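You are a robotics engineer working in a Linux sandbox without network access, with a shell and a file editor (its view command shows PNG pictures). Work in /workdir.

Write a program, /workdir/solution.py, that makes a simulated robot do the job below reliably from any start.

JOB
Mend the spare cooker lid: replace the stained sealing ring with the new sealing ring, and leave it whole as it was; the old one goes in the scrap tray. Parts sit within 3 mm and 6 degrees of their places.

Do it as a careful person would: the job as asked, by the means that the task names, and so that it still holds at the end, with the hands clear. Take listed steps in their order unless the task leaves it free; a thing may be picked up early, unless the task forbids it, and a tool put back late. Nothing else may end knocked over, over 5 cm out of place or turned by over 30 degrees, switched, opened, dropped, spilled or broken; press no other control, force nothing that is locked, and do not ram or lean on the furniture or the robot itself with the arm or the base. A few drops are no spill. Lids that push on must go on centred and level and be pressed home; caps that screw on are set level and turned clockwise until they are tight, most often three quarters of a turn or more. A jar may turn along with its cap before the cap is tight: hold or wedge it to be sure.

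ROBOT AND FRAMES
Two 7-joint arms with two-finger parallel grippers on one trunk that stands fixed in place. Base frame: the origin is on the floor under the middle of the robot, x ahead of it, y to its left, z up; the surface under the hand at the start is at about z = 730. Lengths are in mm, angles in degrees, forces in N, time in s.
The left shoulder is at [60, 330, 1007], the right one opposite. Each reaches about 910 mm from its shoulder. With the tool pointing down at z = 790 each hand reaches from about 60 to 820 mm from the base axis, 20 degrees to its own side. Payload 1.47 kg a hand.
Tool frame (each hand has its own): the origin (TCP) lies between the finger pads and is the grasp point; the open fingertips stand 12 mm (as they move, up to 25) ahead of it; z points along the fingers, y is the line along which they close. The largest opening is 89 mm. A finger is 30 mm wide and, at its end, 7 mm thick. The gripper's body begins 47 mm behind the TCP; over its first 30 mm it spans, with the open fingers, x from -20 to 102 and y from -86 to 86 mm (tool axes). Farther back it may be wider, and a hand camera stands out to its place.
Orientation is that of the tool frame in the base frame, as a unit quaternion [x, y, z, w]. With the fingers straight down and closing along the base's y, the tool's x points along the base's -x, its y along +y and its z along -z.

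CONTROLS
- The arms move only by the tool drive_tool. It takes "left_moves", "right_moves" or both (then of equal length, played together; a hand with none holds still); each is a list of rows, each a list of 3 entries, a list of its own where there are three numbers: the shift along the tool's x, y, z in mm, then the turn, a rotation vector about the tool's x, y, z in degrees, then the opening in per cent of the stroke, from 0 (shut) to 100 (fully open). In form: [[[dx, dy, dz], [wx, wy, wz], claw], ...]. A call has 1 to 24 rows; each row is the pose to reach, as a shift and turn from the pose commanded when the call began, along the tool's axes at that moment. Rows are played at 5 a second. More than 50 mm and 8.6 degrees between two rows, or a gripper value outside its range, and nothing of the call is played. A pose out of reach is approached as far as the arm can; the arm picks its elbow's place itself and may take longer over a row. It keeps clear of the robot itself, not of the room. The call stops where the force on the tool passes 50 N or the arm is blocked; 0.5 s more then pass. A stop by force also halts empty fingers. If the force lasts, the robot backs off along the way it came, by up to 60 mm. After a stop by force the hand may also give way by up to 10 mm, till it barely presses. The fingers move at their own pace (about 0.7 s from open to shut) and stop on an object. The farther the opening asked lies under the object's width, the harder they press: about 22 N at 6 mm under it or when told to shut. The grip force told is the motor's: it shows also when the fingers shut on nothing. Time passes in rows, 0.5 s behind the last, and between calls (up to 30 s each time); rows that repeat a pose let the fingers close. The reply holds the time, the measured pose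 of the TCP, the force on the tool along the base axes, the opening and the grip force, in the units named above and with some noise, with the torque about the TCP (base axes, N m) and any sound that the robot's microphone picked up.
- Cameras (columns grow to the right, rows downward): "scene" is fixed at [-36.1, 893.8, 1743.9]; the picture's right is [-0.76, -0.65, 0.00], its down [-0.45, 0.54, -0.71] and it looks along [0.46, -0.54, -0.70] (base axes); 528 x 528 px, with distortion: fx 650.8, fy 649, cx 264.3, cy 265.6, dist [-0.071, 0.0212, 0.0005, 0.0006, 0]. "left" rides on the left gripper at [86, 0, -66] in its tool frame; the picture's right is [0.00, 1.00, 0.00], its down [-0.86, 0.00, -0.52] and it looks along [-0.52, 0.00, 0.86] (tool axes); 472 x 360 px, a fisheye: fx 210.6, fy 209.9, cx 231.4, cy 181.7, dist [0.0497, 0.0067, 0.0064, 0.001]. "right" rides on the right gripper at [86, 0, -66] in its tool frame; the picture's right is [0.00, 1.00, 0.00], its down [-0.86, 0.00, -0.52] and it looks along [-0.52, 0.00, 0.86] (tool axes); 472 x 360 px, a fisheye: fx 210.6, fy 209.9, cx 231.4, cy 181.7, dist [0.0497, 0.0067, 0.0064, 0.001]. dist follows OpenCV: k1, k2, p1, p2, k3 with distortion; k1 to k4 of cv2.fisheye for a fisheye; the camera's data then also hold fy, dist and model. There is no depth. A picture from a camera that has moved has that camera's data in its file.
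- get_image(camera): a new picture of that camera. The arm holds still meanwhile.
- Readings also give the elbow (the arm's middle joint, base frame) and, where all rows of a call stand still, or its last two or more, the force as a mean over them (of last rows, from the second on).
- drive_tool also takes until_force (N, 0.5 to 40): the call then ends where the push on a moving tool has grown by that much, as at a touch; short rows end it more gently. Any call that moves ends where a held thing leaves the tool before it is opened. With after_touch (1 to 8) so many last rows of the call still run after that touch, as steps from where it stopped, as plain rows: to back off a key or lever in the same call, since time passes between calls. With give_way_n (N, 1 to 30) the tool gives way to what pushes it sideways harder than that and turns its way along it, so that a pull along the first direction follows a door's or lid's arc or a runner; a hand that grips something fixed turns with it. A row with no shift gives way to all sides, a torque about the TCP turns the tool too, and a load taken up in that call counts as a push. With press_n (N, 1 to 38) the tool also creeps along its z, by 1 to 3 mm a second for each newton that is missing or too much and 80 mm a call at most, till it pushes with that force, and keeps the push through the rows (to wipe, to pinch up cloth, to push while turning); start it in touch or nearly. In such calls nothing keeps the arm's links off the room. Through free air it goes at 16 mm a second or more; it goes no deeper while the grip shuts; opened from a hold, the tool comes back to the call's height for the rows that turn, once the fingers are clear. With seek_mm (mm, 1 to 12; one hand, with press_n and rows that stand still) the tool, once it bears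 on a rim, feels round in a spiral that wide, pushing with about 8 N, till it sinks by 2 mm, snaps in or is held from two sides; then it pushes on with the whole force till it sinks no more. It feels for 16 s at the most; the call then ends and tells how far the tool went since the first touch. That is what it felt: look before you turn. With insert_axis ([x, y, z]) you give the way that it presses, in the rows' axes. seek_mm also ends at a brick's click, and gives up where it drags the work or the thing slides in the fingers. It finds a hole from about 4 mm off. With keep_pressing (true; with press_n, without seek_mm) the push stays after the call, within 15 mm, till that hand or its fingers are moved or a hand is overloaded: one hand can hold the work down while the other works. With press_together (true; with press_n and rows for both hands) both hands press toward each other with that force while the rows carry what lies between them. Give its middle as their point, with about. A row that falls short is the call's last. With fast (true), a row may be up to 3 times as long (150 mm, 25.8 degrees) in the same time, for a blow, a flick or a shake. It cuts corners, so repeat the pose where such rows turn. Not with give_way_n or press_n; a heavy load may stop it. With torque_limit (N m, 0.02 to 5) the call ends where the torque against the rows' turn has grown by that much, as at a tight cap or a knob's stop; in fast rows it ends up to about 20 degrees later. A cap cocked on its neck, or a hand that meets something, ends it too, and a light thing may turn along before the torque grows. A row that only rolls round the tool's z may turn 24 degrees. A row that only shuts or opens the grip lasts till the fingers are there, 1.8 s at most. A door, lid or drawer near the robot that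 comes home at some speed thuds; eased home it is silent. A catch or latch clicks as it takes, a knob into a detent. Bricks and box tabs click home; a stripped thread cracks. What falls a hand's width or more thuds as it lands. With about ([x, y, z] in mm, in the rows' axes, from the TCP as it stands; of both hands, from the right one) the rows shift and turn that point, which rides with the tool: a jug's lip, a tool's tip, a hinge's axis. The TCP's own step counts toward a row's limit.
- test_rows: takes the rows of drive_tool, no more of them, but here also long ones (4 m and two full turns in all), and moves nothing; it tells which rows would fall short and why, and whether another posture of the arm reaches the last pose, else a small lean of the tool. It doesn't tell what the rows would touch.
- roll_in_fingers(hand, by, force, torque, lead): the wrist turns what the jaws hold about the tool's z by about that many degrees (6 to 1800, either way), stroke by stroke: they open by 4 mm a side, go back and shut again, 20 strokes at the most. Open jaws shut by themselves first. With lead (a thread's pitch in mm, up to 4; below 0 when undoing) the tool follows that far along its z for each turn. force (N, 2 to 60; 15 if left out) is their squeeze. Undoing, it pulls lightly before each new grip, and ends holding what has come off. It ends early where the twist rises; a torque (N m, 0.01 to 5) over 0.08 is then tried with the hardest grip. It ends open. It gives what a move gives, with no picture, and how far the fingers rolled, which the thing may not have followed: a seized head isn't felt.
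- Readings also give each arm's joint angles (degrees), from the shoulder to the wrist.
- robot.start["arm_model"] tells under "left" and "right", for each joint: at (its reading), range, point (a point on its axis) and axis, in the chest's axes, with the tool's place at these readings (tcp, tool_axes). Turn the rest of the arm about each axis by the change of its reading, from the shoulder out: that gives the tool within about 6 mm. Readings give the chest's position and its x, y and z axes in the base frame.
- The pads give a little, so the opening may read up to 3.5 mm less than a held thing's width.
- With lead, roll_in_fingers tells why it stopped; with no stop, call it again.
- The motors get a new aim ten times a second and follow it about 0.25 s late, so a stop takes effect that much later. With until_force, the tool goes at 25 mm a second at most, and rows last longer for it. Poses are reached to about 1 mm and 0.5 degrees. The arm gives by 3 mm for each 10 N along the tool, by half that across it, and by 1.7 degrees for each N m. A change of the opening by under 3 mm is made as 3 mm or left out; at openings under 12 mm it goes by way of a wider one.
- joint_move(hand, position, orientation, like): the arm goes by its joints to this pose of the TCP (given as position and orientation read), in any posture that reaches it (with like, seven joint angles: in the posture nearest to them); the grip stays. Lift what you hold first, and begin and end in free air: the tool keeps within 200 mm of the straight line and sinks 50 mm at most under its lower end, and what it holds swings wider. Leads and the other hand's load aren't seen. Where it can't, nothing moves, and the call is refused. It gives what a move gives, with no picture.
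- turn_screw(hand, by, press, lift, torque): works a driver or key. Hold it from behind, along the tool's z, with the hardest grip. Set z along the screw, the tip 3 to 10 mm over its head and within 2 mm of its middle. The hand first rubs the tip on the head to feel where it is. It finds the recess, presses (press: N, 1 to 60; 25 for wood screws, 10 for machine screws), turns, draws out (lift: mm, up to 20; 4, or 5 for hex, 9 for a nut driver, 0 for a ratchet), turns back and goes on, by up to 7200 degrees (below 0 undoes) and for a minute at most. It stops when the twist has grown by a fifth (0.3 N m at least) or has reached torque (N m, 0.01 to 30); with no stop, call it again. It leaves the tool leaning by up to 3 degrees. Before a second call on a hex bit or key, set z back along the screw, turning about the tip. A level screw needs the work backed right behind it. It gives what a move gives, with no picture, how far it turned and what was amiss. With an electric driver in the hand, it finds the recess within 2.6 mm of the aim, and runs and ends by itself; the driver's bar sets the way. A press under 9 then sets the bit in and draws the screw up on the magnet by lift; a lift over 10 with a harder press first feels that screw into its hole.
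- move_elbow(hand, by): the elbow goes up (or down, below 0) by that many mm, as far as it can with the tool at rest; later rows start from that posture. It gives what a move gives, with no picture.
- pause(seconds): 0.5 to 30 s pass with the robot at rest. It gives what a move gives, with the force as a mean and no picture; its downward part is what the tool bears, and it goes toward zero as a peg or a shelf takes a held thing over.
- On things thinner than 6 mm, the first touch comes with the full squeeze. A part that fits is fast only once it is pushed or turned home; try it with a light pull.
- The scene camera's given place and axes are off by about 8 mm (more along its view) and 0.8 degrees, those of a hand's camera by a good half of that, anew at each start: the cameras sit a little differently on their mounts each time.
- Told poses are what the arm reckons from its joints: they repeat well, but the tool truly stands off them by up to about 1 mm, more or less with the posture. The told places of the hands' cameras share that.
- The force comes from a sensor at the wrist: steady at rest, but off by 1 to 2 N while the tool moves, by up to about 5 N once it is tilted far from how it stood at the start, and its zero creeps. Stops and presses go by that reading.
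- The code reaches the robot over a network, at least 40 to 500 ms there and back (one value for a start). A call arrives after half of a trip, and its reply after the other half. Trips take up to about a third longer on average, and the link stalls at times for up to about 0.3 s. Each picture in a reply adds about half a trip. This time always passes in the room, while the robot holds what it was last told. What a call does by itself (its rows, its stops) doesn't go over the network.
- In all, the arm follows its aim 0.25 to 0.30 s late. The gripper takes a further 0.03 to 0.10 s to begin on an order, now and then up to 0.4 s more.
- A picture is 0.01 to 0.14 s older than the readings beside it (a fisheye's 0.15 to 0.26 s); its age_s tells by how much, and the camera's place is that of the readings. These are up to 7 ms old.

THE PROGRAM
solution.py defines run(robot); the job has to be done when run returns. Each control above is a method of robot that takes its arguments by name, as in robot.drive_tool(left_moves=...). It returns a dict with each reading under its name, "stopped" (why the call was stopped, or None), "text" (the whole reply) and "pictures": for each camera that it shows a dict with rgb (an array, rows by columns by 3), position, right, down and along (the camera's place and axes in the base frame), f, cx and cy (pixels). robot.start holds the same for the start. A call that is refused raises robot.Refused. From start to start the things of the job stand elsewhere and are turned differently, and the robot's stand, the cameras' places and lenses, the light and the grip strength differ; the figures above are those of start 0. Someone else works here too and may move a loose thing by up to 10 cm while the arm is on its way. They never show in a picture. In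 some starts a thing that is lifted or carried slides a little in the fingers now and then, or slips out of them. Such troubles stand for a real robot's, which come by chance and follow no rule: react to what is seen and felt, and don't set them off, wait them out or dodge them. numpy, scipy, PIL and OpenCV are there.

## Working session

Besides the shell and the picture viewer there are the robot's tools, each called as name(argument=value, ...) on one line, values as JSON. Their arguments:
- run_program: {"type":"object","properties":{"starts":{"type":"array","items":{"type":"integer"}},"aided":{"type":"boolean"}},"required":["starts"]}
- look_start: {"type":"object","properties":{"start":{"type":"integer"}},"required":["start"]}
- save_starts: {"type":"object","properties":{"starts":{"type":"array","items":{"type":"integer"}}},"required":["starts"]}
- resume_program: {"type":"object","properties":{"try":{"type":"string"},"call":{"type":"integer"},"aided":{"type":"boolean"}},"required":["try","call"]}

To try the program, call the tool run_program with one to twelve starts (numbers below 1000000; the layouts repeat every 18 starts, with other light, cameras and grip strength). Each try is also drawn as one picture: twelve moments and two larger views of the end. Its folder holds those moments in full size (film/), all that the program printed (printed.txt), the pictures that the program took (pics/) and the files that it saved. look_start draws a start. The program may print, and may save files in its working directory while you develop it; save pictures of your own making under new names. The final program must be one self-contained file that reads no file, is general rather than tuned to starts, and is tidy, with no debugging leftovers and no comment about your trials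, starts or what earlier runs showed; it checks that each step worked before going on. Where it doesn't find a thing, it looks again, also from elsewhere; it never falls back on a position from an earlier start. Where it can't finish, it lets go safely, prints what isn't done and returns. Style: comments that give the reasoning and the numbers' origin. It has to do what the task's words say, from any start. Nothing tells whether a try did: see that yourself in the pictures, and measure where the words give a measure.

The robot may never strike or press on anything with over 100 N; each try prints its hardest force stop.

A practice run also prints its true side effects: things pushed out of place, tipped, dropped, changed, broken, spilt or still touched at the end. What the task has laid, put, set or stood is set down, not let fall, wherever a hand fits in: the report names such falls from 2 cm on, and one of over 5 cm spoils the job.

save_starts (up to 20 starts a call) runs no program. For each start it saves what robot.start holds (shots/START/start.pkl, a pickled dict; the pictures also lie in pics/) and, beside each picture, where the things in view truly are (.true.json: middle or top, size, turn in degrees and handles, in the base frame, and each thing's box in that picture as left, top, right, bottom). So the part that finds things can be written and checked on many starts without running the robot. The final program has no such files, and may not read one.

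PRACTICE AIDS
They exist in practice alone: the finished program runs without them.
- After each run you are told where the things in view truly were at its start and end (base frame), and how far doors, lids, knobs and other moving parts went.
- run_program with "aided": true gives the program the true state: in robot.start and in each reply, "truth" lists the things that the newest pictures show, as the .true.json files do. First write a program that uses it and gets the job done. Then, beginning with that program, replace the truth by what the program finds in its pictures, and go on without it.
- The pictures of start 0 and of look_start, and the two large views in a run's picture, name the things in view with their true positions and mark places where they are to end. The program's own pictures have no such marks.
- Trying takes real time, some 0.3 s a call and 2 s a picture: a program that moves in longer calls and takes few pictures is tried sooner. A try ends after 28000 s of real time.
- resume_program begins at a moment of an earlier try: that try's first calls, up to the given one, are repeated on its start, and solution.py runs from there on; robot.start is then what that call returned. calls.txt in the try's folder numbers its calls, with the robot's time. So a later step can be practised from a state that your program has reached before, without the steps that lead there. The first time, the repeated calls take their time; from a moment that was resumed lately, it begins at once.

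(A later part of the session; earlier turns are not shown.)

run_program(starts=[7,15,2,3,4,5,6,8], aided=true)

```text
start 7: the program ran to its end; ended at 486 s after 237 calls; force stops 0; side effects: none; picture: runs/019_start7/film.png
truly, at the start (base frame, mm): new sealing ring middle [655.0, 289.0, 738.0], turned -82.0 degrees; liner plate middle [650.0, -10.0, 814.0], turned -90.0 degrees; liner retaining cap middle [650.0, -10.0, 833.0], turned -90.0 degrees; vent shield middle [650.0, 46.0, 817.0], turned -90.0 degrees; float valve cap middle [690.0, -50.0, 815.0], turned -90.0 degrees; stained sealing ring middle [650.0, -10.0, 796.0], turned -90.0 degrees; scrap top [610.0, -276.0, 734.0], turned -86.0 degrees; spare cooker lid middle [650.0, -10.0, 787.0], turned -90.0 degrees
truly, at the end (base frame, mm): new sealing ring middle [649.0, -11.0, 796.0], turned -80.0 degrees; liner plate middle [649.0, -12.0, 814.0], turned -89.0 degrees; liner retaining cap middle [649.0, -11.0, 833.0], turned -89.0 degrees; vent shield middle [648.0, 45.0, 817.0], turned -100.0 degrees; float valve cap middle [689.0, -51.0, 815.0], turned -63.0 degrees; stained sealing ring middle [610.0, -275.0, 742.0], turned -87.0 degrees; scrap top [610.0, -276.0, 734.0], turned -86.0 degrees
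float valve cap: it is not in the hand; trying again
new ring: the new ring is not where it was; trying again
The lid has its new ring and is whole again; the stained ring is in the scrap tray.

start 15: the program crashed; ended at 459 s after 243 calls; force stops 0; side effects: cl shield is still touched; picture: runs/019_start15/film.png
truly, at the start (base frame, mm): new sealing ring middle [614.0, 411.0, 738.0], turned 104.0 degrees; liner plate middle [700.0, 90.0, 814.0], turned -90.0 degrees; liner retaining cap middle [700.0, 90.0, 833.0], turned -90.0 degrees; vent shield middle [700.0, 146.0, 817.0], turned -90.0 degrees; float valve cap middle [740.0, 50.0, 815.0], turned -90.0 degrees; stained sealing ring middle [700.0, 90.0, 796.0], turned -90.0 degrees; scrap top [712.0, -200.0, 734.0], turned -80.0 degrees; spare cooker lid middle [700.0, 90.0, 787.0], turned -90.0 degrees; scrap tray middle [712.0, -200.0, 740.0], turned -80.0 degrees
truly, at the end (base frame, mm): new sealing ring middle [699.0, 89.0, 796.0], turned 106.0 degrees; liner plate middle [699.0, 89.0, 814.0], turned -90.0 degrees; liner retaining cap middle [699.0, 89.0, 833.0], turned -90.0 degrees; vent shield middle [682.0, 147.0, 849.0], turned -89.0 degrees; float valve cap middle [555.0, 235.0, 738.0], turned -90.0 degrees; stained sealing ring middle [711.0, -202.0, 742.0], turned -81.0 degrees; scrap top [712.0, -200.0, 734.0], turned -80.0 degrees; spare cooker lid middle [699.0, 89.0, 787.0], turned -90.0 degrees; leaflet middle [993.0, 5.0, 863.0], turned -89.0 degrees; scrap tray middle [712.0, -200.0, 740.0], turned -80.0 degrees
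stained ring: the lid is not where it was; trying again
stained ring: the lid is not where it was; trying again
stained ring: the lid is not where it was; trying again
stained ring: the lid is not where it was; trying again
stained ring: the lid is not where it was; trying again
stained ring: the lid is not where it was; trying again
vent shield: the lid is not where it was; trying again
Traceback (most recent call last):
  File "solution.py", line 1407, in run
    job.persist(step, name)
    ~~~~~~~~~~~^^^^^^^^^^^^
  File "solution.py", line 1380, in persist
    self.put_aside()
    ~~~~~~~~~~~~~~^^
  File "solution.py", line 1274, in put_aside
    T, goals = self.arm.aim @ self.hold, self.parking(self.held)
                                         ~~~~~~~~~~~~^^^^^^^^^^^
  File "solution.py", line 1269, in parking
    kept = [(bench.free_spot('plate', arm), 94)] if name != 'plate' and 'plate' in bench.seated else []
             ~~~~~~~~~~~~~~~^^^^^^^^^^^^^^
  File "solution.py", line 740, in free_spot
    cost = self.parking_costs(name, taken) + arm.strain(tools) - (arm.twist(tools) / 100) ** 2
           ~~~~~~~~~~~~~~~~~~^^^^^^^^^^^^^
  File "solution.py", line 730, in parking_costs
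    way = np.linalg.norm(GROUND[..., :2] - self.loose['lid'][:2, 3], axis=-1)
                                           ~~~~~~~~~~^^^^^^^
KeyError: 'lid'

start 2: the program ran to its end; ended at 395 s after 208 calls; force stops 0; side effects: none; picture: runs/019_start2/film.png
truly, at the start (base frame, mm): new sealing ring middle [631.0, 294.0, 738.0], turned 117.0 degrees; liner plate middle [650.0, -60.0, 814.0], turned -90.0 degrees; liner retaining cap middle [650.0, -60.0, 833.0], turned -90.0 degrees; vent shield middle [650.0, -4.0, 817.0], turned -90.0 degrees; float valve cap middle [690.0, -100.0, 815.0], turned -90.0 degrees; stained sealing ring middle [650.0, -60.0, 796.0], turned -90.0 degrees; scrap top [587.0, -329.0, 734.0], turned -89.0 degrees; scrap tray middle [587.0, -329.0, 740.0], turned -89.0 degrees; spare cooker lid middle [650.0, -60.0, 787.0], turned -90.0 degrees
truly, at the end (base frame, mm): new sealing ring middle [650.0, -61.0, 796.0], turned 118.0 degrees; liner plate middle [651.0, -61.0, 814.0], turned -90.0 degrees; liner retaining cap middle [650.0, -61.0, 833.0], turned -90.0 degrees; vent shield middle [650.0, -5.0, 817.0], turned -90.0 degrees; float valve cap middle [690.0, -101.0, 815.0], turned -92.0 degrees; stained sealing ring middle [581.0, -332.0, 742.0], turned -90.0 degrees; scrap top [587.0, -329.0, 734.0], turned -89.0 degrees
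The lid has its new ring and is whole again; the stained ring is in the scrap tray.

start 3: the program ran to its end; ended at 402 s after 210 calls; force stops 0; side effects: none; picture: runs/019_start3/film.png
truly, at the start (base frame, mm): new sealing ring middle [582.0, 326.0, 738.0], turned 45.0 degrees; liner plate middle [600.0, 40.0, 814.0], turned -90.0 degrees; liner retaining cap middle [600.0, 40.0, 833.0], turned -90.0 degrees; vent shield middle [600.0, 96.0, 817.0], turned -90.0 degrees; float valve cap middle [640.0, 0.0, 815.0], turned -90.0 degrees; stained sealing ring middle [600.0, 40.0, 796.0], turned -90.0 degrees; scrap top [660.0, -247.0, 734.0], turned -88.0 degrees; spare cooker lid middle [600.0, 40.0, 787.0], turned -90.0 degrees
truly, at the end (base frame, mm): new sealing ring middle [598.0, 39.0, 796.0], turned 48.0 degrees; liner plate middle [600.0, 41.0, 814.0], turned -90.0 degrees; liner retaining cap middle [599.0, 40.0, 833.0], turned -90.0 degrees; vent shield middle [599.0, 96.0, 817.0], turned -93.0 degrees; float valve cap middle [639.0, 0.0, 815.0], turned -95.0 degrees; stained sealing ring middle [661.0, -245.0, 742.0], turned -79.0 degrees; scrap top [660.0, -247.0, 734.0], turned -88.0 degrees
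The lid has its new ring and is whole again; the stained ring is in the scrap tray.

start 4: the program ran to its end; ended at 403 s after 208 calls; force stops 0; side effects: none; picture: runs/019_start4/film.png
truly, at the start (base frame, mm): new sealing ring middle [483.0, 330.0, 738.0], turned -121.0 degrees; liner plate middle [550.0, -10.0, 814.0], turned -90.0 degrees; liner retaining cap middle [550.0, -10.0, 833.0], turned -90.0 degrees; vent shield middle [550.0, 46.0, 817.0], turned -90.0 degrees; float valve cap middle [590.0, -50.0, 815.0], turned -90.0 degrees; stained sealing ring middle [550.0, -10.0, 796.0], turned -90.0 degrees; scrap top [524.0, -322.0, 734.0], turned -111.0 degrees; scrap tray middle [524.0, -322.0, 740.0], turned -111.0 degrees; spare cooker lid middle [550.0, -10.0, 787.0], turned -90.0 degrees
truly, at the end (base frame, mm): new sealing ring middle [549.0, -11.0, 796.0], turned -119.0 degrees; liner plate middle [551.0, -12.0, 814.0], turned -90.0 degrees; liner retaining cap middle [550.0, -11.0, 833.0], turned -90.0 degrees; vent shield middle [550.0, 45.0, 817.0], turned -90.0 degrees; float valve cap middle [590.0, -51.0, 815.0], turned -88.0 degrees; stained sealing ring middle [524.0, -321.0, 742.0], turned -112.0 degrees; scrap top [524.0, -322.0, 734.0], turned -111.0 degrees
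The lid has its new ring and is whole again; the stained ring is in the scrap tray.

start 5: the program ran to its end; ended at 439 s after 211 calls; force stops 0; side effects: none; picture: runs/019_start5/film.png
truly, at the start (base frame, mm): new sealing ring middle [567.0, 293.0, 738.0], turned 20.0 degrees; liner plate middle [550.0, -10.0, 814.0], turned -90.0 degrees; liner retaining cap middle [550.0, -10.0, 833.0], turned -90.0 degrees; vent shield middle [550.0, 46.0, 817.0], turned -90.0 degrees; float valve cap middle [590.0, -50.0, 815.0], turned -90.0 degrees; stained sealing ring middle [550.0, -10.0, 796.0], turned -90.0 degrees; scrap top [633.0, -318.0, 734.0], turned -92.0 degrees; spare cooker lid middle [550.0, -10.0, 787.0], turned -90.0 degrees; scrap tray middle [633.0, -318.0, 740.0], turned -92.0 degrees
truly, at the end (base frame, mm): new sealing ring middle [550.0, -12.0, 796.0], turned 20.0 degrees; liner plate middle [550.0, -11.0, 814.0], turned -90.0 degrees; liner retaining cap middle [549.0, -11.0, 833.0], turned -91.0 degrees; vent shield middle [550.0, 45.0, 817.0], turned -90.0 degrees; float valve cap middle [589.0, -52.0, 815.0], turned -92.0 degrees; stained sealing ring middle [640.0, -322.0, 742.0], turned -11.0 degrees; scrap top [633.0, -318.0, 734.0], turned -92.0 degrees
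The lid has its new ring and is whole again; the stained ring is in the scrap tray.

start 6: the program ran to its end; ended at 393 s after 211 calls; force stops 0; side effects: none; picture: runs/019_start6/film.png
truly, at the start (base frame, mm): new sealing ring middle [569.0, 266.0, 738.0], turned -51.0 degrees; liner plate middle [600.0, -60.0, 814.0], turned -90.0 degrees; liner retaining cap middle [600.0, -60.0, 833.0], turned -90.0 degrees; vent shield middle [600.0, -4.0, 817.0], turned -90.0 degrees; float valve cap middle [640.0, -100.0, 815.0], turned -90.0 degrees; stained sealing ring middle [600.0, -60.0, 796.0], turned -90.0 degrees; scrap top [648.0, -337.0, 734.0], turned -83.0 degrees; scrap tray middle [648.0, -337.0, 740.0], turned -83.0 degrees; spare cooker lid middle [600.0, -60.0, 787.0], turned -90.0 degrees
truly, at the end (base frame, mm): new sealing ring middle [598.0, -61.0, 796.0], turned -52.0 degrees; liner plate middle [599.0, -60.0, 814.0], turned -90.0 degrees; liner retaining cap middle [599.0, -61.0, 833.0], turned -89.0 degrees; vent shield middle [599.0, -5.0, 817.0], turned -85.0 degrees; float valve cap middle [639.0, -101.0, 815.0], turned -88.0 degrees; stained sealing ring middle [644.0, -328.0, 742.0], turned -74.0 degrees; scrap top [648.0, -337.0, 734.0], turned -83.0 degrees
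The lid has its new ring and is whole again; the stained ring is in the scrap tray.

start 8: the program ran to its end; ended at 503 s after 253 calls; force stops 0; side effects: none; picture: runs/019_start8/film.png
truly, at the start (base frame, mm): new sealing ring middle [555.0, 283.0, 738.0], turned -5.0 degrees; liner plate middle [600.0, -60.0, 814.0], turned -90.0 degrees; liner retaining cap middle [600.0, -60.0, 833.0], turned -90.0 degrees; vent shield middle [600.0, -4.0, 817.0], turned -90.0 degrees; float valve cap middle [640.0, -100.0, 815.0], turned -90.0 degrees; stained sealing ring middle [600.0, -60.0, 796.0], turned -90.0 degrees; scrap top [582.0, -371.0, 734.0], turned -67.0 degrees; spare cooker lid middle [600.0, -60.0, 787.0], turned -90.0 degrees
truly, at the end (base frame, mm): new sealing ring middle [601.0, -61.0, 796.0], turned -2.0 degrees; liner plate middle [602.0, -60.0, 814.0], turned -90.0 degrees; liner retaining cap middle [601.0, -61.0, 833.0], turned -89.0 degrees; vent shield middle [601.0, -5.0, 817.0], turned -89.0 degrees; float valve cap middle [641.0, -101.0, 815.0], turned -88.0 degrees; stained sealing ring middle [581.0, -369.0, 742.0], turned -3.0 degrees; scrap top [582.0, -371.0, 734.0], turned -67.0 degrees
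stained ring: it did not come to stand on the level; trying again
stained ring: it did not come to stand on the level; trying again
stained ring: the stained ring is not where it was; trying again
The lid has its new ring and is whole again; the stained ring is in the scrap tray.
```

```bash
cd /workdir; ls; ls runs | tail -20; wc -l src/*; cat dev/build.sh dev/sum.sh dev/l.sh
```

```text
dev
pics
runs
shots
solution.py
src
start0
v
012_start8
013_start8
014_start0
015_start0
016_start0
017_start0
017_start1
017_start7
018_start1
018_start15
018_start19
018_start7
019_start15
019_start2
019_start3
019_start4
019_start5
019_start6
019_start7
019_start8
  477 src/a_vision.py
  155 src/b_arm.py
  153 src/c_bench.py
  627 src/d_job.py
 1412 total
#!/bin/bash
cd /workdir
cat src/*.py > solution.py
for f in "$@"; do cat dev/$f.py >> solution.py; done
python3 -c "import ast;ast.parse(open('solution.py').read())" && wc -l solution.py
#!/bin/bash
# notable lines of runs
for r in "$@"; do echo "== $r"; grep -n -E '^>>|^   !|False|proud=-?(0.[4-9]|[1-9])|reach|thud|seek|elbow|blocked|leant|left the tool' runs/$r/log.txt | grep -v 'The lid has' | sed -E 's/ +/ /g' | cut -c1-${W:-170} | head -${N:-14}; done
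#!/bin/bash
# l.sh RUN from to : log lines between two call numbers
awk -v a=$2 -v b=$3 '$1 ~ /^[0-9]+$/ {n=$1} n>=a && n<=b' runs/$1/log.txt | sed -E 's/ +/ /g; s/j7=[-0-9]* ey=[-0-9]* //; s/ \((left|right) hand\)//; s/ [0-9]+s / /' | grep -v -E '^[0-9]+ . (jaws<release|release)' | cut -c1-${4:-170}
```

```bash
cd /workdir; cat src/a_vision.py
```

```text
"""Mend the spare cooker lid: swap its stained sealing ring for the new one.

The lid lies inside up. Its ring is held down by the liner plate, and the plate by three caps that click onto
pins. So the caps and the plate are parked on the table, the stained ring goes to the scrap tray, and the new
ring, the plate and the caps go on in the order that the card behind the lid shows.

Everything is found with the hand cameras, by fitting the outline of a part to the edges in a picture. A part is
looked at just before it is gripped, in the hand just before it is set, and after it has been let go. Whenever
that look, the grip or the force disagrees with the plan, the part is searched for and the step begins anew.

Lengths are in mm, angles in degrees, forces in N. A pose is a 4 x 4 matrix in the base frame.
"""
import copy
import math

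import cv2
import numpy as np
from scipy.spatial.transform import Rotation

# ---------------------------------------------------------------------------------------------------------------
# The parts. Sizes are measured with the hand cameras and the fingertips. Each part's own origin is the middle of
# its underside; that of the lid lies on the table, under its centre pin.
# ---------------------------------------------------------------------------------------------------------------
TITLES = {'lid': 'lid', 'tray': 'scrap tray', 'old': 'stained ring', 'new': 'new ring', 'plate': 'liner plate',
          'black': 'retaining cap', 'vent': 'vent shield', 'orange': 'float valve cap'}
CAPS = {'orange': (8, 16), 'vent': (15, 19), 'black': (13, 20)}  # radius, height
BORE = {'orange': 3.5, 'vent': 7, 'black': 5}  # radius of the hole in a cap's underside
RINGS = ('old', 'new')
VENT, FLOAT = (0, 56), (40, -40)  # where the vent pipe and the float pin stand in the lid
SEATS = {'old': (0, 0, 58), 'new': (0, 0, 58), 'plate': (0, 0, 74),
         'black': (0, 0, 93), 'vent': (*VENT, 77), 'orange': (*FLOAT, 77)}
PIN = {'old': 8, 'new': 8, 'plate': 32, 'black': 13, 'vent': 13, 'orange': 10}  # height of its guide over a seat
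WIDTH = {'old': 12, 'new': 12, 'plate': 34, 'black': 26, 'vent': 30, 'orange': 16}  # where the fingers take it
COLOUR = {'lid': 'metal', 'tray': 'red', 'old': 'brown', 'new': 'blue', 'plate': 'metal',
          'black': 'black', 'vent': 'metal', 'orange': 'orange'}
# Bodies as hollow cylinders: inner radius, outer radius, bottom, top, x, y. The tray's are square.
SOLIDS = {'lid': [(0, 120, 0, 58, 0, 0), (113, 120, 58, 65, 0, 0), (83, 86, 58, 66, 0, 0),
                  (0, 11, 58, 74, 0, 0), (0, 4, 74, 106, 0, 0), (0, 9, 58, 74, *VENT), (0, 6, 74, 90, *VENT),
                  (0, 6, 58, 74, *FLOAT), (0, 3, 74, 87, *FLOAT)],
          'tray': [(0, 114, 0, 4, 0, 0), (110, 114, 4, 20, 0, 0)],
          'plate': [(0, 94, 0, 3, 0, 0), (0, 17, 3, 19, 0, 0)],
          **{name: [(88, 100, 0, 16, 0, 0)] for name in RINGS},
          **{name: [(0, r, 0, h, 0, 0)] for name, (r, h) in CAPS.items()}}
TABLE_Z = 730.0  # the task's "about"; a touch of the lid gives the true height
STROKE = 88.8    # the opening that 100 per cent gives

UP = np.array([0.0, 0.0, 1.0])


class Mishap(Exception):
    """A step did not go as planned; it can be tried again."""


class GiveUp(Exception):
    """The job can't be finished."""


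# ---------------------------------------------------------------------------------------------------------------
# Geometry
# ---------------------------------------------------------------------------------------------------------------
def unit(v):
    return v / (np.linalg.norm(v, axis=-1, keepdims=True) + 1e-12)


def wrap(angle):
    return (angle + 180) % 360 - 180


def turn(vector):
    """Rotation matrix of a rotation vector."""
    return cv2.Rodrigues(np.radians(np.asarray(vector, float)))[0]


def rotvec(matrix):
    return Rotation.from_matrix(matrix).as_rotvec(degrees=True)


def pose(position=(0, 0, 0), axes=np.eye(3)):
    T = np.eye(4)
    T[:3, :3], T[:3, 3] = axes, position
    return T


def inv(T):
    return np.linalg.inv(T)


def apply(T, points):
    """Points moved by a pose, or by each of a stack of poses."""
    shift = T[..., None, :3, 3] if T.ndim > 2 else T[:3, 3]
    return np.asarray(points, float) @ np.swapaxes(T[..., :3, :3], -1, -2) + shift


def nudged(T, step):
    """T shifted by step[:3] and turned about its own origin by step[3:6], both in the base axes."""
    return pose(T[:3, 3] + step[:3], turn(step[3:6]) @ T[:3, :3])


def raised(T, by):
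    return pose(by * UP) @ T


def spun(T, angle):
    """T turned about its own z."""
    return T @ pose(axes=turn(angle * UP))


def apart(A, B):
    return float(np.linalg.norm(A[:3, 3] - B[:3, 3]))


def azimuth(v):
    return math.degrees(math.atan2(v[1], v[0]))


def tilt(T):
    return math.degrees(math.acos(np.clip(T[2, 2], -1, 1)))


def levelled(T, z):
    """T stood upright at height z."""
    swing = unit(np.cross(T[:3, 2], UP)) * tilt(T)
    return pose([*T[:2, 3], z], turn(swing) @ T[:3, :3])


def circle(count):
    a = (np.arange(count) + 0.5) * 2 * np.pi / count
    return np.stack([np.cos(a), np.sin(a), 0 * a], -1)


def box(xs, ys, zs):
    return np.array([[x, y, z] for x in xs for y in ys for z in zs], float)


def fingertip(opening):
    """How far the fingertips stand ahead of the TCP (felt on the table); the linkage swings them forward."""
    return float(np.interp(opening, [0, 20, 40, 60, 89], [24.8, 25.8, 24.5, 21.5, 12.8]))


def middle(name, T):
    return apply(T, SOLIDS[name][0][3] / 2 * UP)


def lumps(name):
    """The part as convex heaps of points, in its own frame."""
    if name == 'tray':
        return [box((-114, 0, 114), (-114, 0, 114), (0, 20))]
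    rim, heaps = circle(36), []
    for inner, outer, low, high, x, y in SOLIDS[name]:
        radii = np.linspace(inner, outer, 2 + (outer - inner) // 14)  # close enough not to miss a pin
        points = np.stack([r * rim + [x, y, z] for r in radii for z in (low, high)], 1)
        pieces = [points[[i - 1, i]] for i in range(36)] if name in RINGS else [points]
        heaps += [piece.reshape(-1, 3) for piece in pieces]
    return heaps


# ---------------------------------------------------------------------------------------------------------------
# Pictures
# ---------------------------------------------------------------------------------------------------------------
# Hues as (log R/G, log G/B) less the table's, and how far they spread. Taking the table's off removes the
# camera's colour cast, and ratios don't change with the light or in a shadow.
HUES = {'table': (0.0, 0.0, 0.12), 'metal': (-0.17, -0.31, 0.17), 'orange': (0.47, 0.40, 0.28),
        'red': (0.68, -0.22, 0.30)}
WOOD = (0.15, 0.29)  # the table's own hue under a neutral light


def ramp(value, zero, one):
    return np.clip((value - zero) / (one - zero), 0, 1)


class View:
    """A picture of a hand camera, with the pose that it was taken from."""

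    def __init__(self, picture, tool, mount, opening):
        self.lens, self.tool, self.camera = picture, tool, tool @ mount
        rgb = picture['rgb'].astype(np.float32)
        self.root = np.sqrt(cv2.GaussianBlur(rgb, (0, 0), 0.6) + 8)  # the root evens out the grain
        soft = np.log(cv2.GaussianBlur(rgb, (0, 0), 0.8) + 3)
        self.light = np.exp(soft.mean(-1))
        self.clear = self.past_fingers(opening)
        hue = np.stack([soft[..., 0] - soft[..., 1], soft[..., 1] - soft[..., 2]], -1)
        seen = hue[(self.clear > 0) & (self.light > 40) & (rgb.max(-1) < 245)]
        wood = np.float32(WOOD)
        for width in (0.14, 0.1, 0.07, 0.07):  # close in on the commonest hue near it
            near = seen[np.linalg.norm(seen - wood, axis=1) < width]
            if len(near) > 500:
                wood = np.median(near, 0)
        self.hue, self.maps = hue - wood, {}

    @property
    def eye(self):
        return self.camera[:3, 3]

    def project(self, points):
        """Pixels of points, by OpenCV's fisheye model."""
        q = (points - self.eye) @ self.camera[:3, :3]
        r = np.hypot(q[..., 0], q[..., 1]) + 1e-9
        a = np.minimum(np.arctan2(r, q[..., 2]), 1.6)
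        lens, k, a2 = self.lens, self.lens['dist'], a * a
        scale = a * (1 + a2 * (k[0] + a2 * (k[1] + a2 * (k[2] + a2 * k[3])))) / r
        return q[..., :2] * scale[..., None] * [lens['f'], lens['fy']] + [lens['cx'], lens['cy']]

    def blot(self, mask, points):
        cv2.fillConvexPoly(mask, cv2.convexHull(np.round(self.project(points)).astype(np.int32)), 0)

    def past_fingers(self, opening):
        """Mask of the pixels that show the room: inside the image circle, past the housing and the fingers."""
        mask = np.zeros(self.light.shape, np.float32)
        cv2.circle(mask, (int(self.lens['cx']), int(self.lens['cy'])), int(1.17 * self.lens['f']), 1, -1)
        mask[:3], mask[-48:], mask[:, :3], mask[:, -3:] = 0, 0, 0, 0
        half, tip = opening / 2, fingertip(opening)
        pad = np.vstack([box((-16, 16), (half - 0.5, half + 8), [tip + 1]),
                         box((-16, 16), (half - 0.5, half + 15), [tip - 40])])
        link = np.vstack([box((-16, 16), (half + 2, half + 22), [tip - 36]),
                          box((-16, 16), (half + 2, half / 2 + 58), [-52])])
        for side in (-1, 1):
            for piece in (pad, link):
                self.blot(mask, apply(self.tool, piece * [1, side, 1]))
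        return mask

    def without(self, things):
        """The view with these things (name: pose) masked out, as they hide what is behind them."""
        view, free = copy.copy(self), np.ones_like(self.clear)
        for name, T in things.items():
            for heap in lumps(name):
                self.blot(free, apply(T, heap))
        view.clear = self.clear * cv2.erode(free, np.ones((5, 5), np.uint8))
        return view

    def in_tool(self):
        """The view in the tool's frame, for a thing in the hand."""
        view = copy.copy(self)
        view.tool, view.camera = pose(), inv(self.tool) @ self.camera
        return view

    def like(self, colour):
        """How well each pixel fits a colour, from 0 to 1."""
        if colour not in self.maps:
            if colour in HUES:
                *hue, width = HUES[colour]
                value = ramp(np.linalg.norm(self.hue - np.float32(hue), axis=-1) / width, 1.33, 0.67)
            elif colour == 'blue':  # by the lack of red alone, which holds where the picture is overexposed
                value = ramp(self.hue[..., 0], -0.26, -0.36)
            elif colour == 'black':  # its top is a dark grey; its wall takes the table's hue, at under half the light
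                light = self.against(self.clear)
                value = np.maximum(self.like('metal') * ramp(light, 0.95, 0.72), ramp(light, 0.6, 0.45))
            elif colour == 'brown':  # the stained ring has nearly the table's hue, but is darker
                value = ramp(np.linalg.norm(self.hue - np.float32([0.08, 0.03]), axis=-1), 0.27, 0.17)
                value *= 0.4 + 0.6 * ramp(self.against(self.like('table') * self.clear), 0.95, 0.75)
            elif colour == 'busy':  # near edges: all that shows of metal on metal
                slope = np.hypot(*(cv2.Sobel(self.root.mean(-1), cv2.CV_32F, *d) / 8 for d in ((1, 0), (0, 1))))
                value = ramp(cv2.GaussianBlur(slope, (0, 0), 2), 0.05, 0.3)
            else:
                value = np.ones_like(self.light)
            self.maps[colour] = value.astype(np.float32)
        return self.maps[colour]

    def against(self, weight):
        """Each pixel's brightness against a weighted mean of its surroundings."""
        small = [cv2.resize(m, None, fx=0.125, fy=0.125, interpolation=cv2.INTER_AREA)
                 for m in (weight * self.light, weight)]
        total, count = (cv2.GaussianBlur(m, (0, 0), 5) for m in small)
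        overall = (total.sum() + 1) / (count.sum() + 0.01)
        return self.light / cv2.resize((total + 0.01 * overall) / (count + 0.01), self.light.shape[::-1])

    @staticmethod
    def sample(image, pixels):
        flat = pixels.reshape(-1, 2).astype(np.float32)
        rows = np.resize(flat, (len(flat) // 512 + 1, 512, 2))  # remap wants a map of picture size
        values = cv2.remap(image, rows, None, cv2.INTER_LINEAR).reshape(-1, *image.shape[2:])
        return values[:len(flat)].reshape(pixels.shape[:-1] + image.shape[2:])

    def match(self, T, curve, reach):
        """For each visible point of a curve, the best edge within reach (pixels) across it.

        Returns the points, the normals and the edges' places in the picture, and the trust in each edge."""
        points, along, outward, cue = curve
        here, ahead, beside = self.project(apply(T, [points, points + 0.1 * along, points + 0.1 * outward]))
        normal = unit((ahead - here)[:, ::-1] * [1, -1])
        normal *= np.sign(((beside - here) * normal).sum(1))[:, None]
        visible = self.sample(self.clear, here[:, None] + normal[:, None] * [[-1.5], [1.5]]).min(1) > 0.99
        points, here, normal = points[visible], here[visible], normal[visible]
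        steps = np.arange(-reach - 2, reach + 2.1, 0.5)
        line = here[:, None] + steps[:, None] * normal[:, None]
        colour = self.sample(self.root, line)
        if cue == 'groove':  # a dark line: darker than both its sides
            grey = colour.sum(-1)
            left, right = grey[:, :-6], grey[:, 6:]
            strength = np.minimum(left, right) / 4 + (left + right) / 8 - grey[:, 3:-3] / 2
            suits = np.ones_like(strength)
        else:  # a step, the better for having the part's colour inside and another outside
            strength = np.linalg.norm(colour[:, 4:-2] - colour[:, 2:-4], axis=-1)
            alike = self.sample(self.like(cue), line)
            suits = (0.15 + 0.85 * alike[:, :-6]) * (1 - 0.7 * alike[:, 6:] * (cue != 'any'))
        inner, offsets = strength[:, 1:-1], steps[4:-4]
        peak = (inner >= strength[:, :-2]) & (inner > strength[:, 2:]) & (inner > 0.22)  # over the grain
        merit = peak * np.minimum(inner, 2) * suits[:, 1:-1] / (1 + (offsets / reach) ** 2)
        merit *= self.sample(self.clear, line[:, 4:-4]) > 0.99
        rows, best = np.arange(len(points)), merit.argmax(1)
        a, b, c = (strength[rows, best + i] for i in range(3))
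        offset = offsets[best] + np.clip(0.25 * (c - a) / (np.abs(2 * b - a - c) + 1e-6), -0.25, 0.25)
        return points, normal, here + normal * offset[:, None], np.minimum(merit[rows, best] / 0.4, 1)


# ---------------------------------------------------------------------------------------------------------------
# Outlines, and fitting them. A curve is: points, their tangents, their outward directions, and a cue (the colour
# inside it). An outline is a function that gives a part's curves as seen from an eye, all in the part's frame.
# ---------------------------------------------------------------------------------------------------------------
def hoop(r, z, count, cue, centre=(0, 0)):
    radial = circle(count)
    return r * radial + [*centre, z], np.cross(UP, radial), radial, cue


def silhouette(eye, profile, count, cue, sides=0, corners=None):
    """The contour of a turned body with a convex profile of (radius, height) corners."""
    profile, radial, pieces = np.array(profile, float), circle(count), []
    normals = unit((np.roll(profile, -1, 0) - profile)[:, ::-1] * [1, -1])
    for i, (r, z) in enumerate(profile):  # a corner is on the contour where just one of its faces looks at the eye
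        if r > 0 and (corners is None or i in corners):
            points = r * radial + z * UP
            a, b = (n[0] * radial + n[1] * UP for n in (normals[i - 1], normals[i]))
            on = ((eye - points) * a).sum(1) * ((eye - points) * b).sum(1) < 0
            pieces.append((points[on], np.cross(UP, radial)[on], (a + b)[on]))
    r, distance = profile[:, 0].max(), math.hypot(*eye[:2])
    if sides and distance > 2.5 * r:  # the two straight flanks
        z = np.linspace(*profile[profile[:, 0] == r, 1], sides + 2)[1:-1, None]
        for sign in (-1, 1):
            a = math.atan2(eye[1], eye[0]) + sign * math.acos(r / distance)
            out = np.tile([math.cos(a), math.sin(a), 0], (sides, 1))
            pieces.append((r * out + z * UP, np.tile(UP, (sides, 1)), out))
    return (*map(np.vstack, zip(*pieces)), cue)


def plate_holes(eye):
    return [hoop(7.1, 3, 24, 'any', VENT), hoop(4.3, 3, 16, 'any', FLOAT)]


def outline(name):
    def cap(eye):
        r, h = CAPS[name]
        profile = [(0, 0), (r, 0), (r, h - 2), (r - 0.6, h - 0.6), (r - 2, h), (0, h)]  # the top is rounded off
        curves = [silhouette(eye, profile, 40, 'any' if name == 'vent' else COLOUR[name], sides=5)]
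        if name == 'vent' and eye[2] > h:  # its wall mirrors what it stands on; the flat top shows better
            points, along, out, _ = hoop(r - 1.7, h, 40, 'any')
            near = ((eye - points) * out).sum(1) > 0
            curves.append((points[near], along[near], out[near], 'any'))
        return curves

    def ring(eye):
        return [silhouette(eye, [(88, 0), (100, 0), (100, 16), (88, 16)], 120, COLOUR[name]),
                hoop(94, 16, 120, 'groove')]

    def plate(eye):
        return [silhouette(eye, [(0, 0), (94.2, 0), (94.2, 3), (0, 3)], 120, 'metal'), hoop(5, 19, 16, 'any')]

    def tray(eye):
        pieces, t = [], np.linspace(-95, 95, 25)[:, None]
        for out in ([1, 0, 0], [0, 1, 0], [-1, 0, 0], [0, -1, 0]):
            along, z = np.cross(UP, out), 1 if eye @ out > 113.5 else 19
            pieces.append((113.5 * np.array(out) + t * along + z * UP, along + 0 * t, out + 0 * t))
        return [(*map(np.vstack, zip(*pieces)), 'red')]

    def lid(eye):
        points, along, out, cue = hoop(120.2, 65, 160, 'metal')
        top = ((eye - points) * out).sum(1) < 15  # elsewhere the outer wall shows below the rim
        return [(points[top], along[top], out[top], cue)]

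    return cap if name in CAPS else ring if name in RINGS else {'plate': plate, 'tray': tray, 'lid': lid}[name]


def float_ball(eye):
    """The red ball that tops the float pin, in the lid's frame; its lower side merges with the stem."""
    centre = np.array([*FLOAT, 84.0])
    sight = unit(centre - eye)
    across = unit(np.cross(sight, UP + [0, 1e-3, 0]))
    out = circle(20)[:, :2] @ [across, np.cross(across, sight)]
    out = out[out[:, 2] > -0.25]
    return [(centre + 3.1 * out, np.cross(sight, out), out, 'red')]


def vent_bore(eye):
    return [hoop(2, 90, 14, 'any', VENT)]


PIN_MARKS = {'orange': float_ball, 'vent': vent_bore}


def whole_plate(eye):
    return outline('plate')(eye) + plate_holes(eye)


def ring_top(name):
    """A ring in the lid: the wall and the rim hide its lower edges."""
    return lambda eye: [hoop(94, 16, 120, 'groove'),
                        silhouette(eye, [(88, 0), (100, 0), (100, 16), (88, 16)], 120, COLOUR[name], corners=(2, 3))]


def placed(shape, at):
    """An outline moved to a place in another part's frame."""
    return lambda eye: [(points + at, *rest) for points, *rest in shape(eye - np.array(at))]


def joined(*shapes):
    return lambda eye: [curve for shape in shapes for curve in shape(eye)]


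def edges(views, shape, T, reach):
    return [[np.concatenate(column) for column in
             zip(*(view.match(T, curve, reach) for curve in shape(apply(inv(T), view.eye))))] for view in views]


def misses(views, found, T):
    """How far the outline at T lies off the edges found for it, in pixels."""
    return np.concatenate([((view.project(apply(T, points)) - edge) * normal).sum(1)
                           for view, (points, normal, edge, _) in zip(views, found)])


def share(views, shape, T, least=0.12):
    """The share of the visible outline that has an edge within 0.9 pixels.

    Where less than the least part of the outline is in view, the rest of that part counts as not found."""
    found = edges(views, shape, T, 1.5)
    trust = np.concatenate([f[3] for f in found])
    whole = sum(len(curve[0]) for view in views for curve in shape(apply(inv(T), view.eye)))
    return float(np.sum(trust * (np.abs(misses(views, found, T)) < 0.9)) / max(len(trust), least * whole, 8))


def fit(views, shape, T, spread, reach=6, remount=False):
    """The pose near T at which an outline lies on the edges in the views.

    spread tells how far T may be off (shifts, then turns; 0 holds it). Edges are sought within a reach that
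    shrinks from round to round, and those that disagree with the rest lose their weight. With remount, the
    views' camera is moved on its mount as well; the task gives about 4 mm and 0.5 degrees for that."""
    spread = np.array([*spread, *([4, 4, 4, 0.6, 0.6, 0.6] if remount else [])], float)
    free, x = np.flatnonzero(spread), np.zeros(len(spread))
    cameras = [view.camera for view in views]

    def state(x):
        if remount:
            for view, camera in zip(views, cameras):
                view.camera = camera @ nudged(pose(), x[6:])
        return nudged(T, x)

    for reach in [r for r in (24, 16, 12, 9, 6, 4, 3, 2, 1.5, 1.5) if r <= reach]:
        found = edges(views, shape, state(x), reach)
        trust = np.concatenate([f[3] for f in found])
        miss = misses(views, found, state(x))
        slopes = np.stack([misses(views, found, state(x + 0.01 * np.eye(len(x))[i])) - miss for i in free], 1) * 100
        step = np.zeros(len(free))
        for scale in (1.0, 0.7, 0.5, 0.4):
            weight = trust / (1 + ((miss + slopes @ step) / (scale * reach)) ** 2) ** 2
            step = -np.linalg.solve(slopes.T @ (slopes * weight[:, None]) + np.diag(spread[free] ** -2),
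                                    slopes.T @ (weight * miss) + x[free] / spread[free] ** 2)
        x[free] += step
    return state(x)


def best_spin(views, shape, T, angles):
    """T turned about its axis by whichever of the angles puts most of the outline on edges."""
    return max((spun(T, angle) for angle in angles), key=lambda S: share(views, shape, S))


def best_fit(views, shape, starts, spread, reaches, least=0.12):
    """The best of the fits from several starts, and its share."""
    fits = [fit(views, shape, T, spread, reach) for T in starts for reach in reaches]
    return max(((T, share(views, shape, T, least)) for T in fits), key=lambda found: found[1])


def hollowness(views, name, T):
    """How much darker the middle of a cap's underside is than the rest of it, in the views that face it."""
    darker = []
    for view in views:
        if unit(view.eye - T[:3, 3]) @ T[:3, 2] < -0.4:
            bore, face = (view.sample(view.light, view.project(apply(T, r * circle(12))))
                          for r in (0.5 * BORE[name], (BORE[name] + CAPS[name][0]) / 2))
            darker.append(1 - np.median(bore) / np.median(face))
    return np.mean(darker) if darker else 0.0
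```

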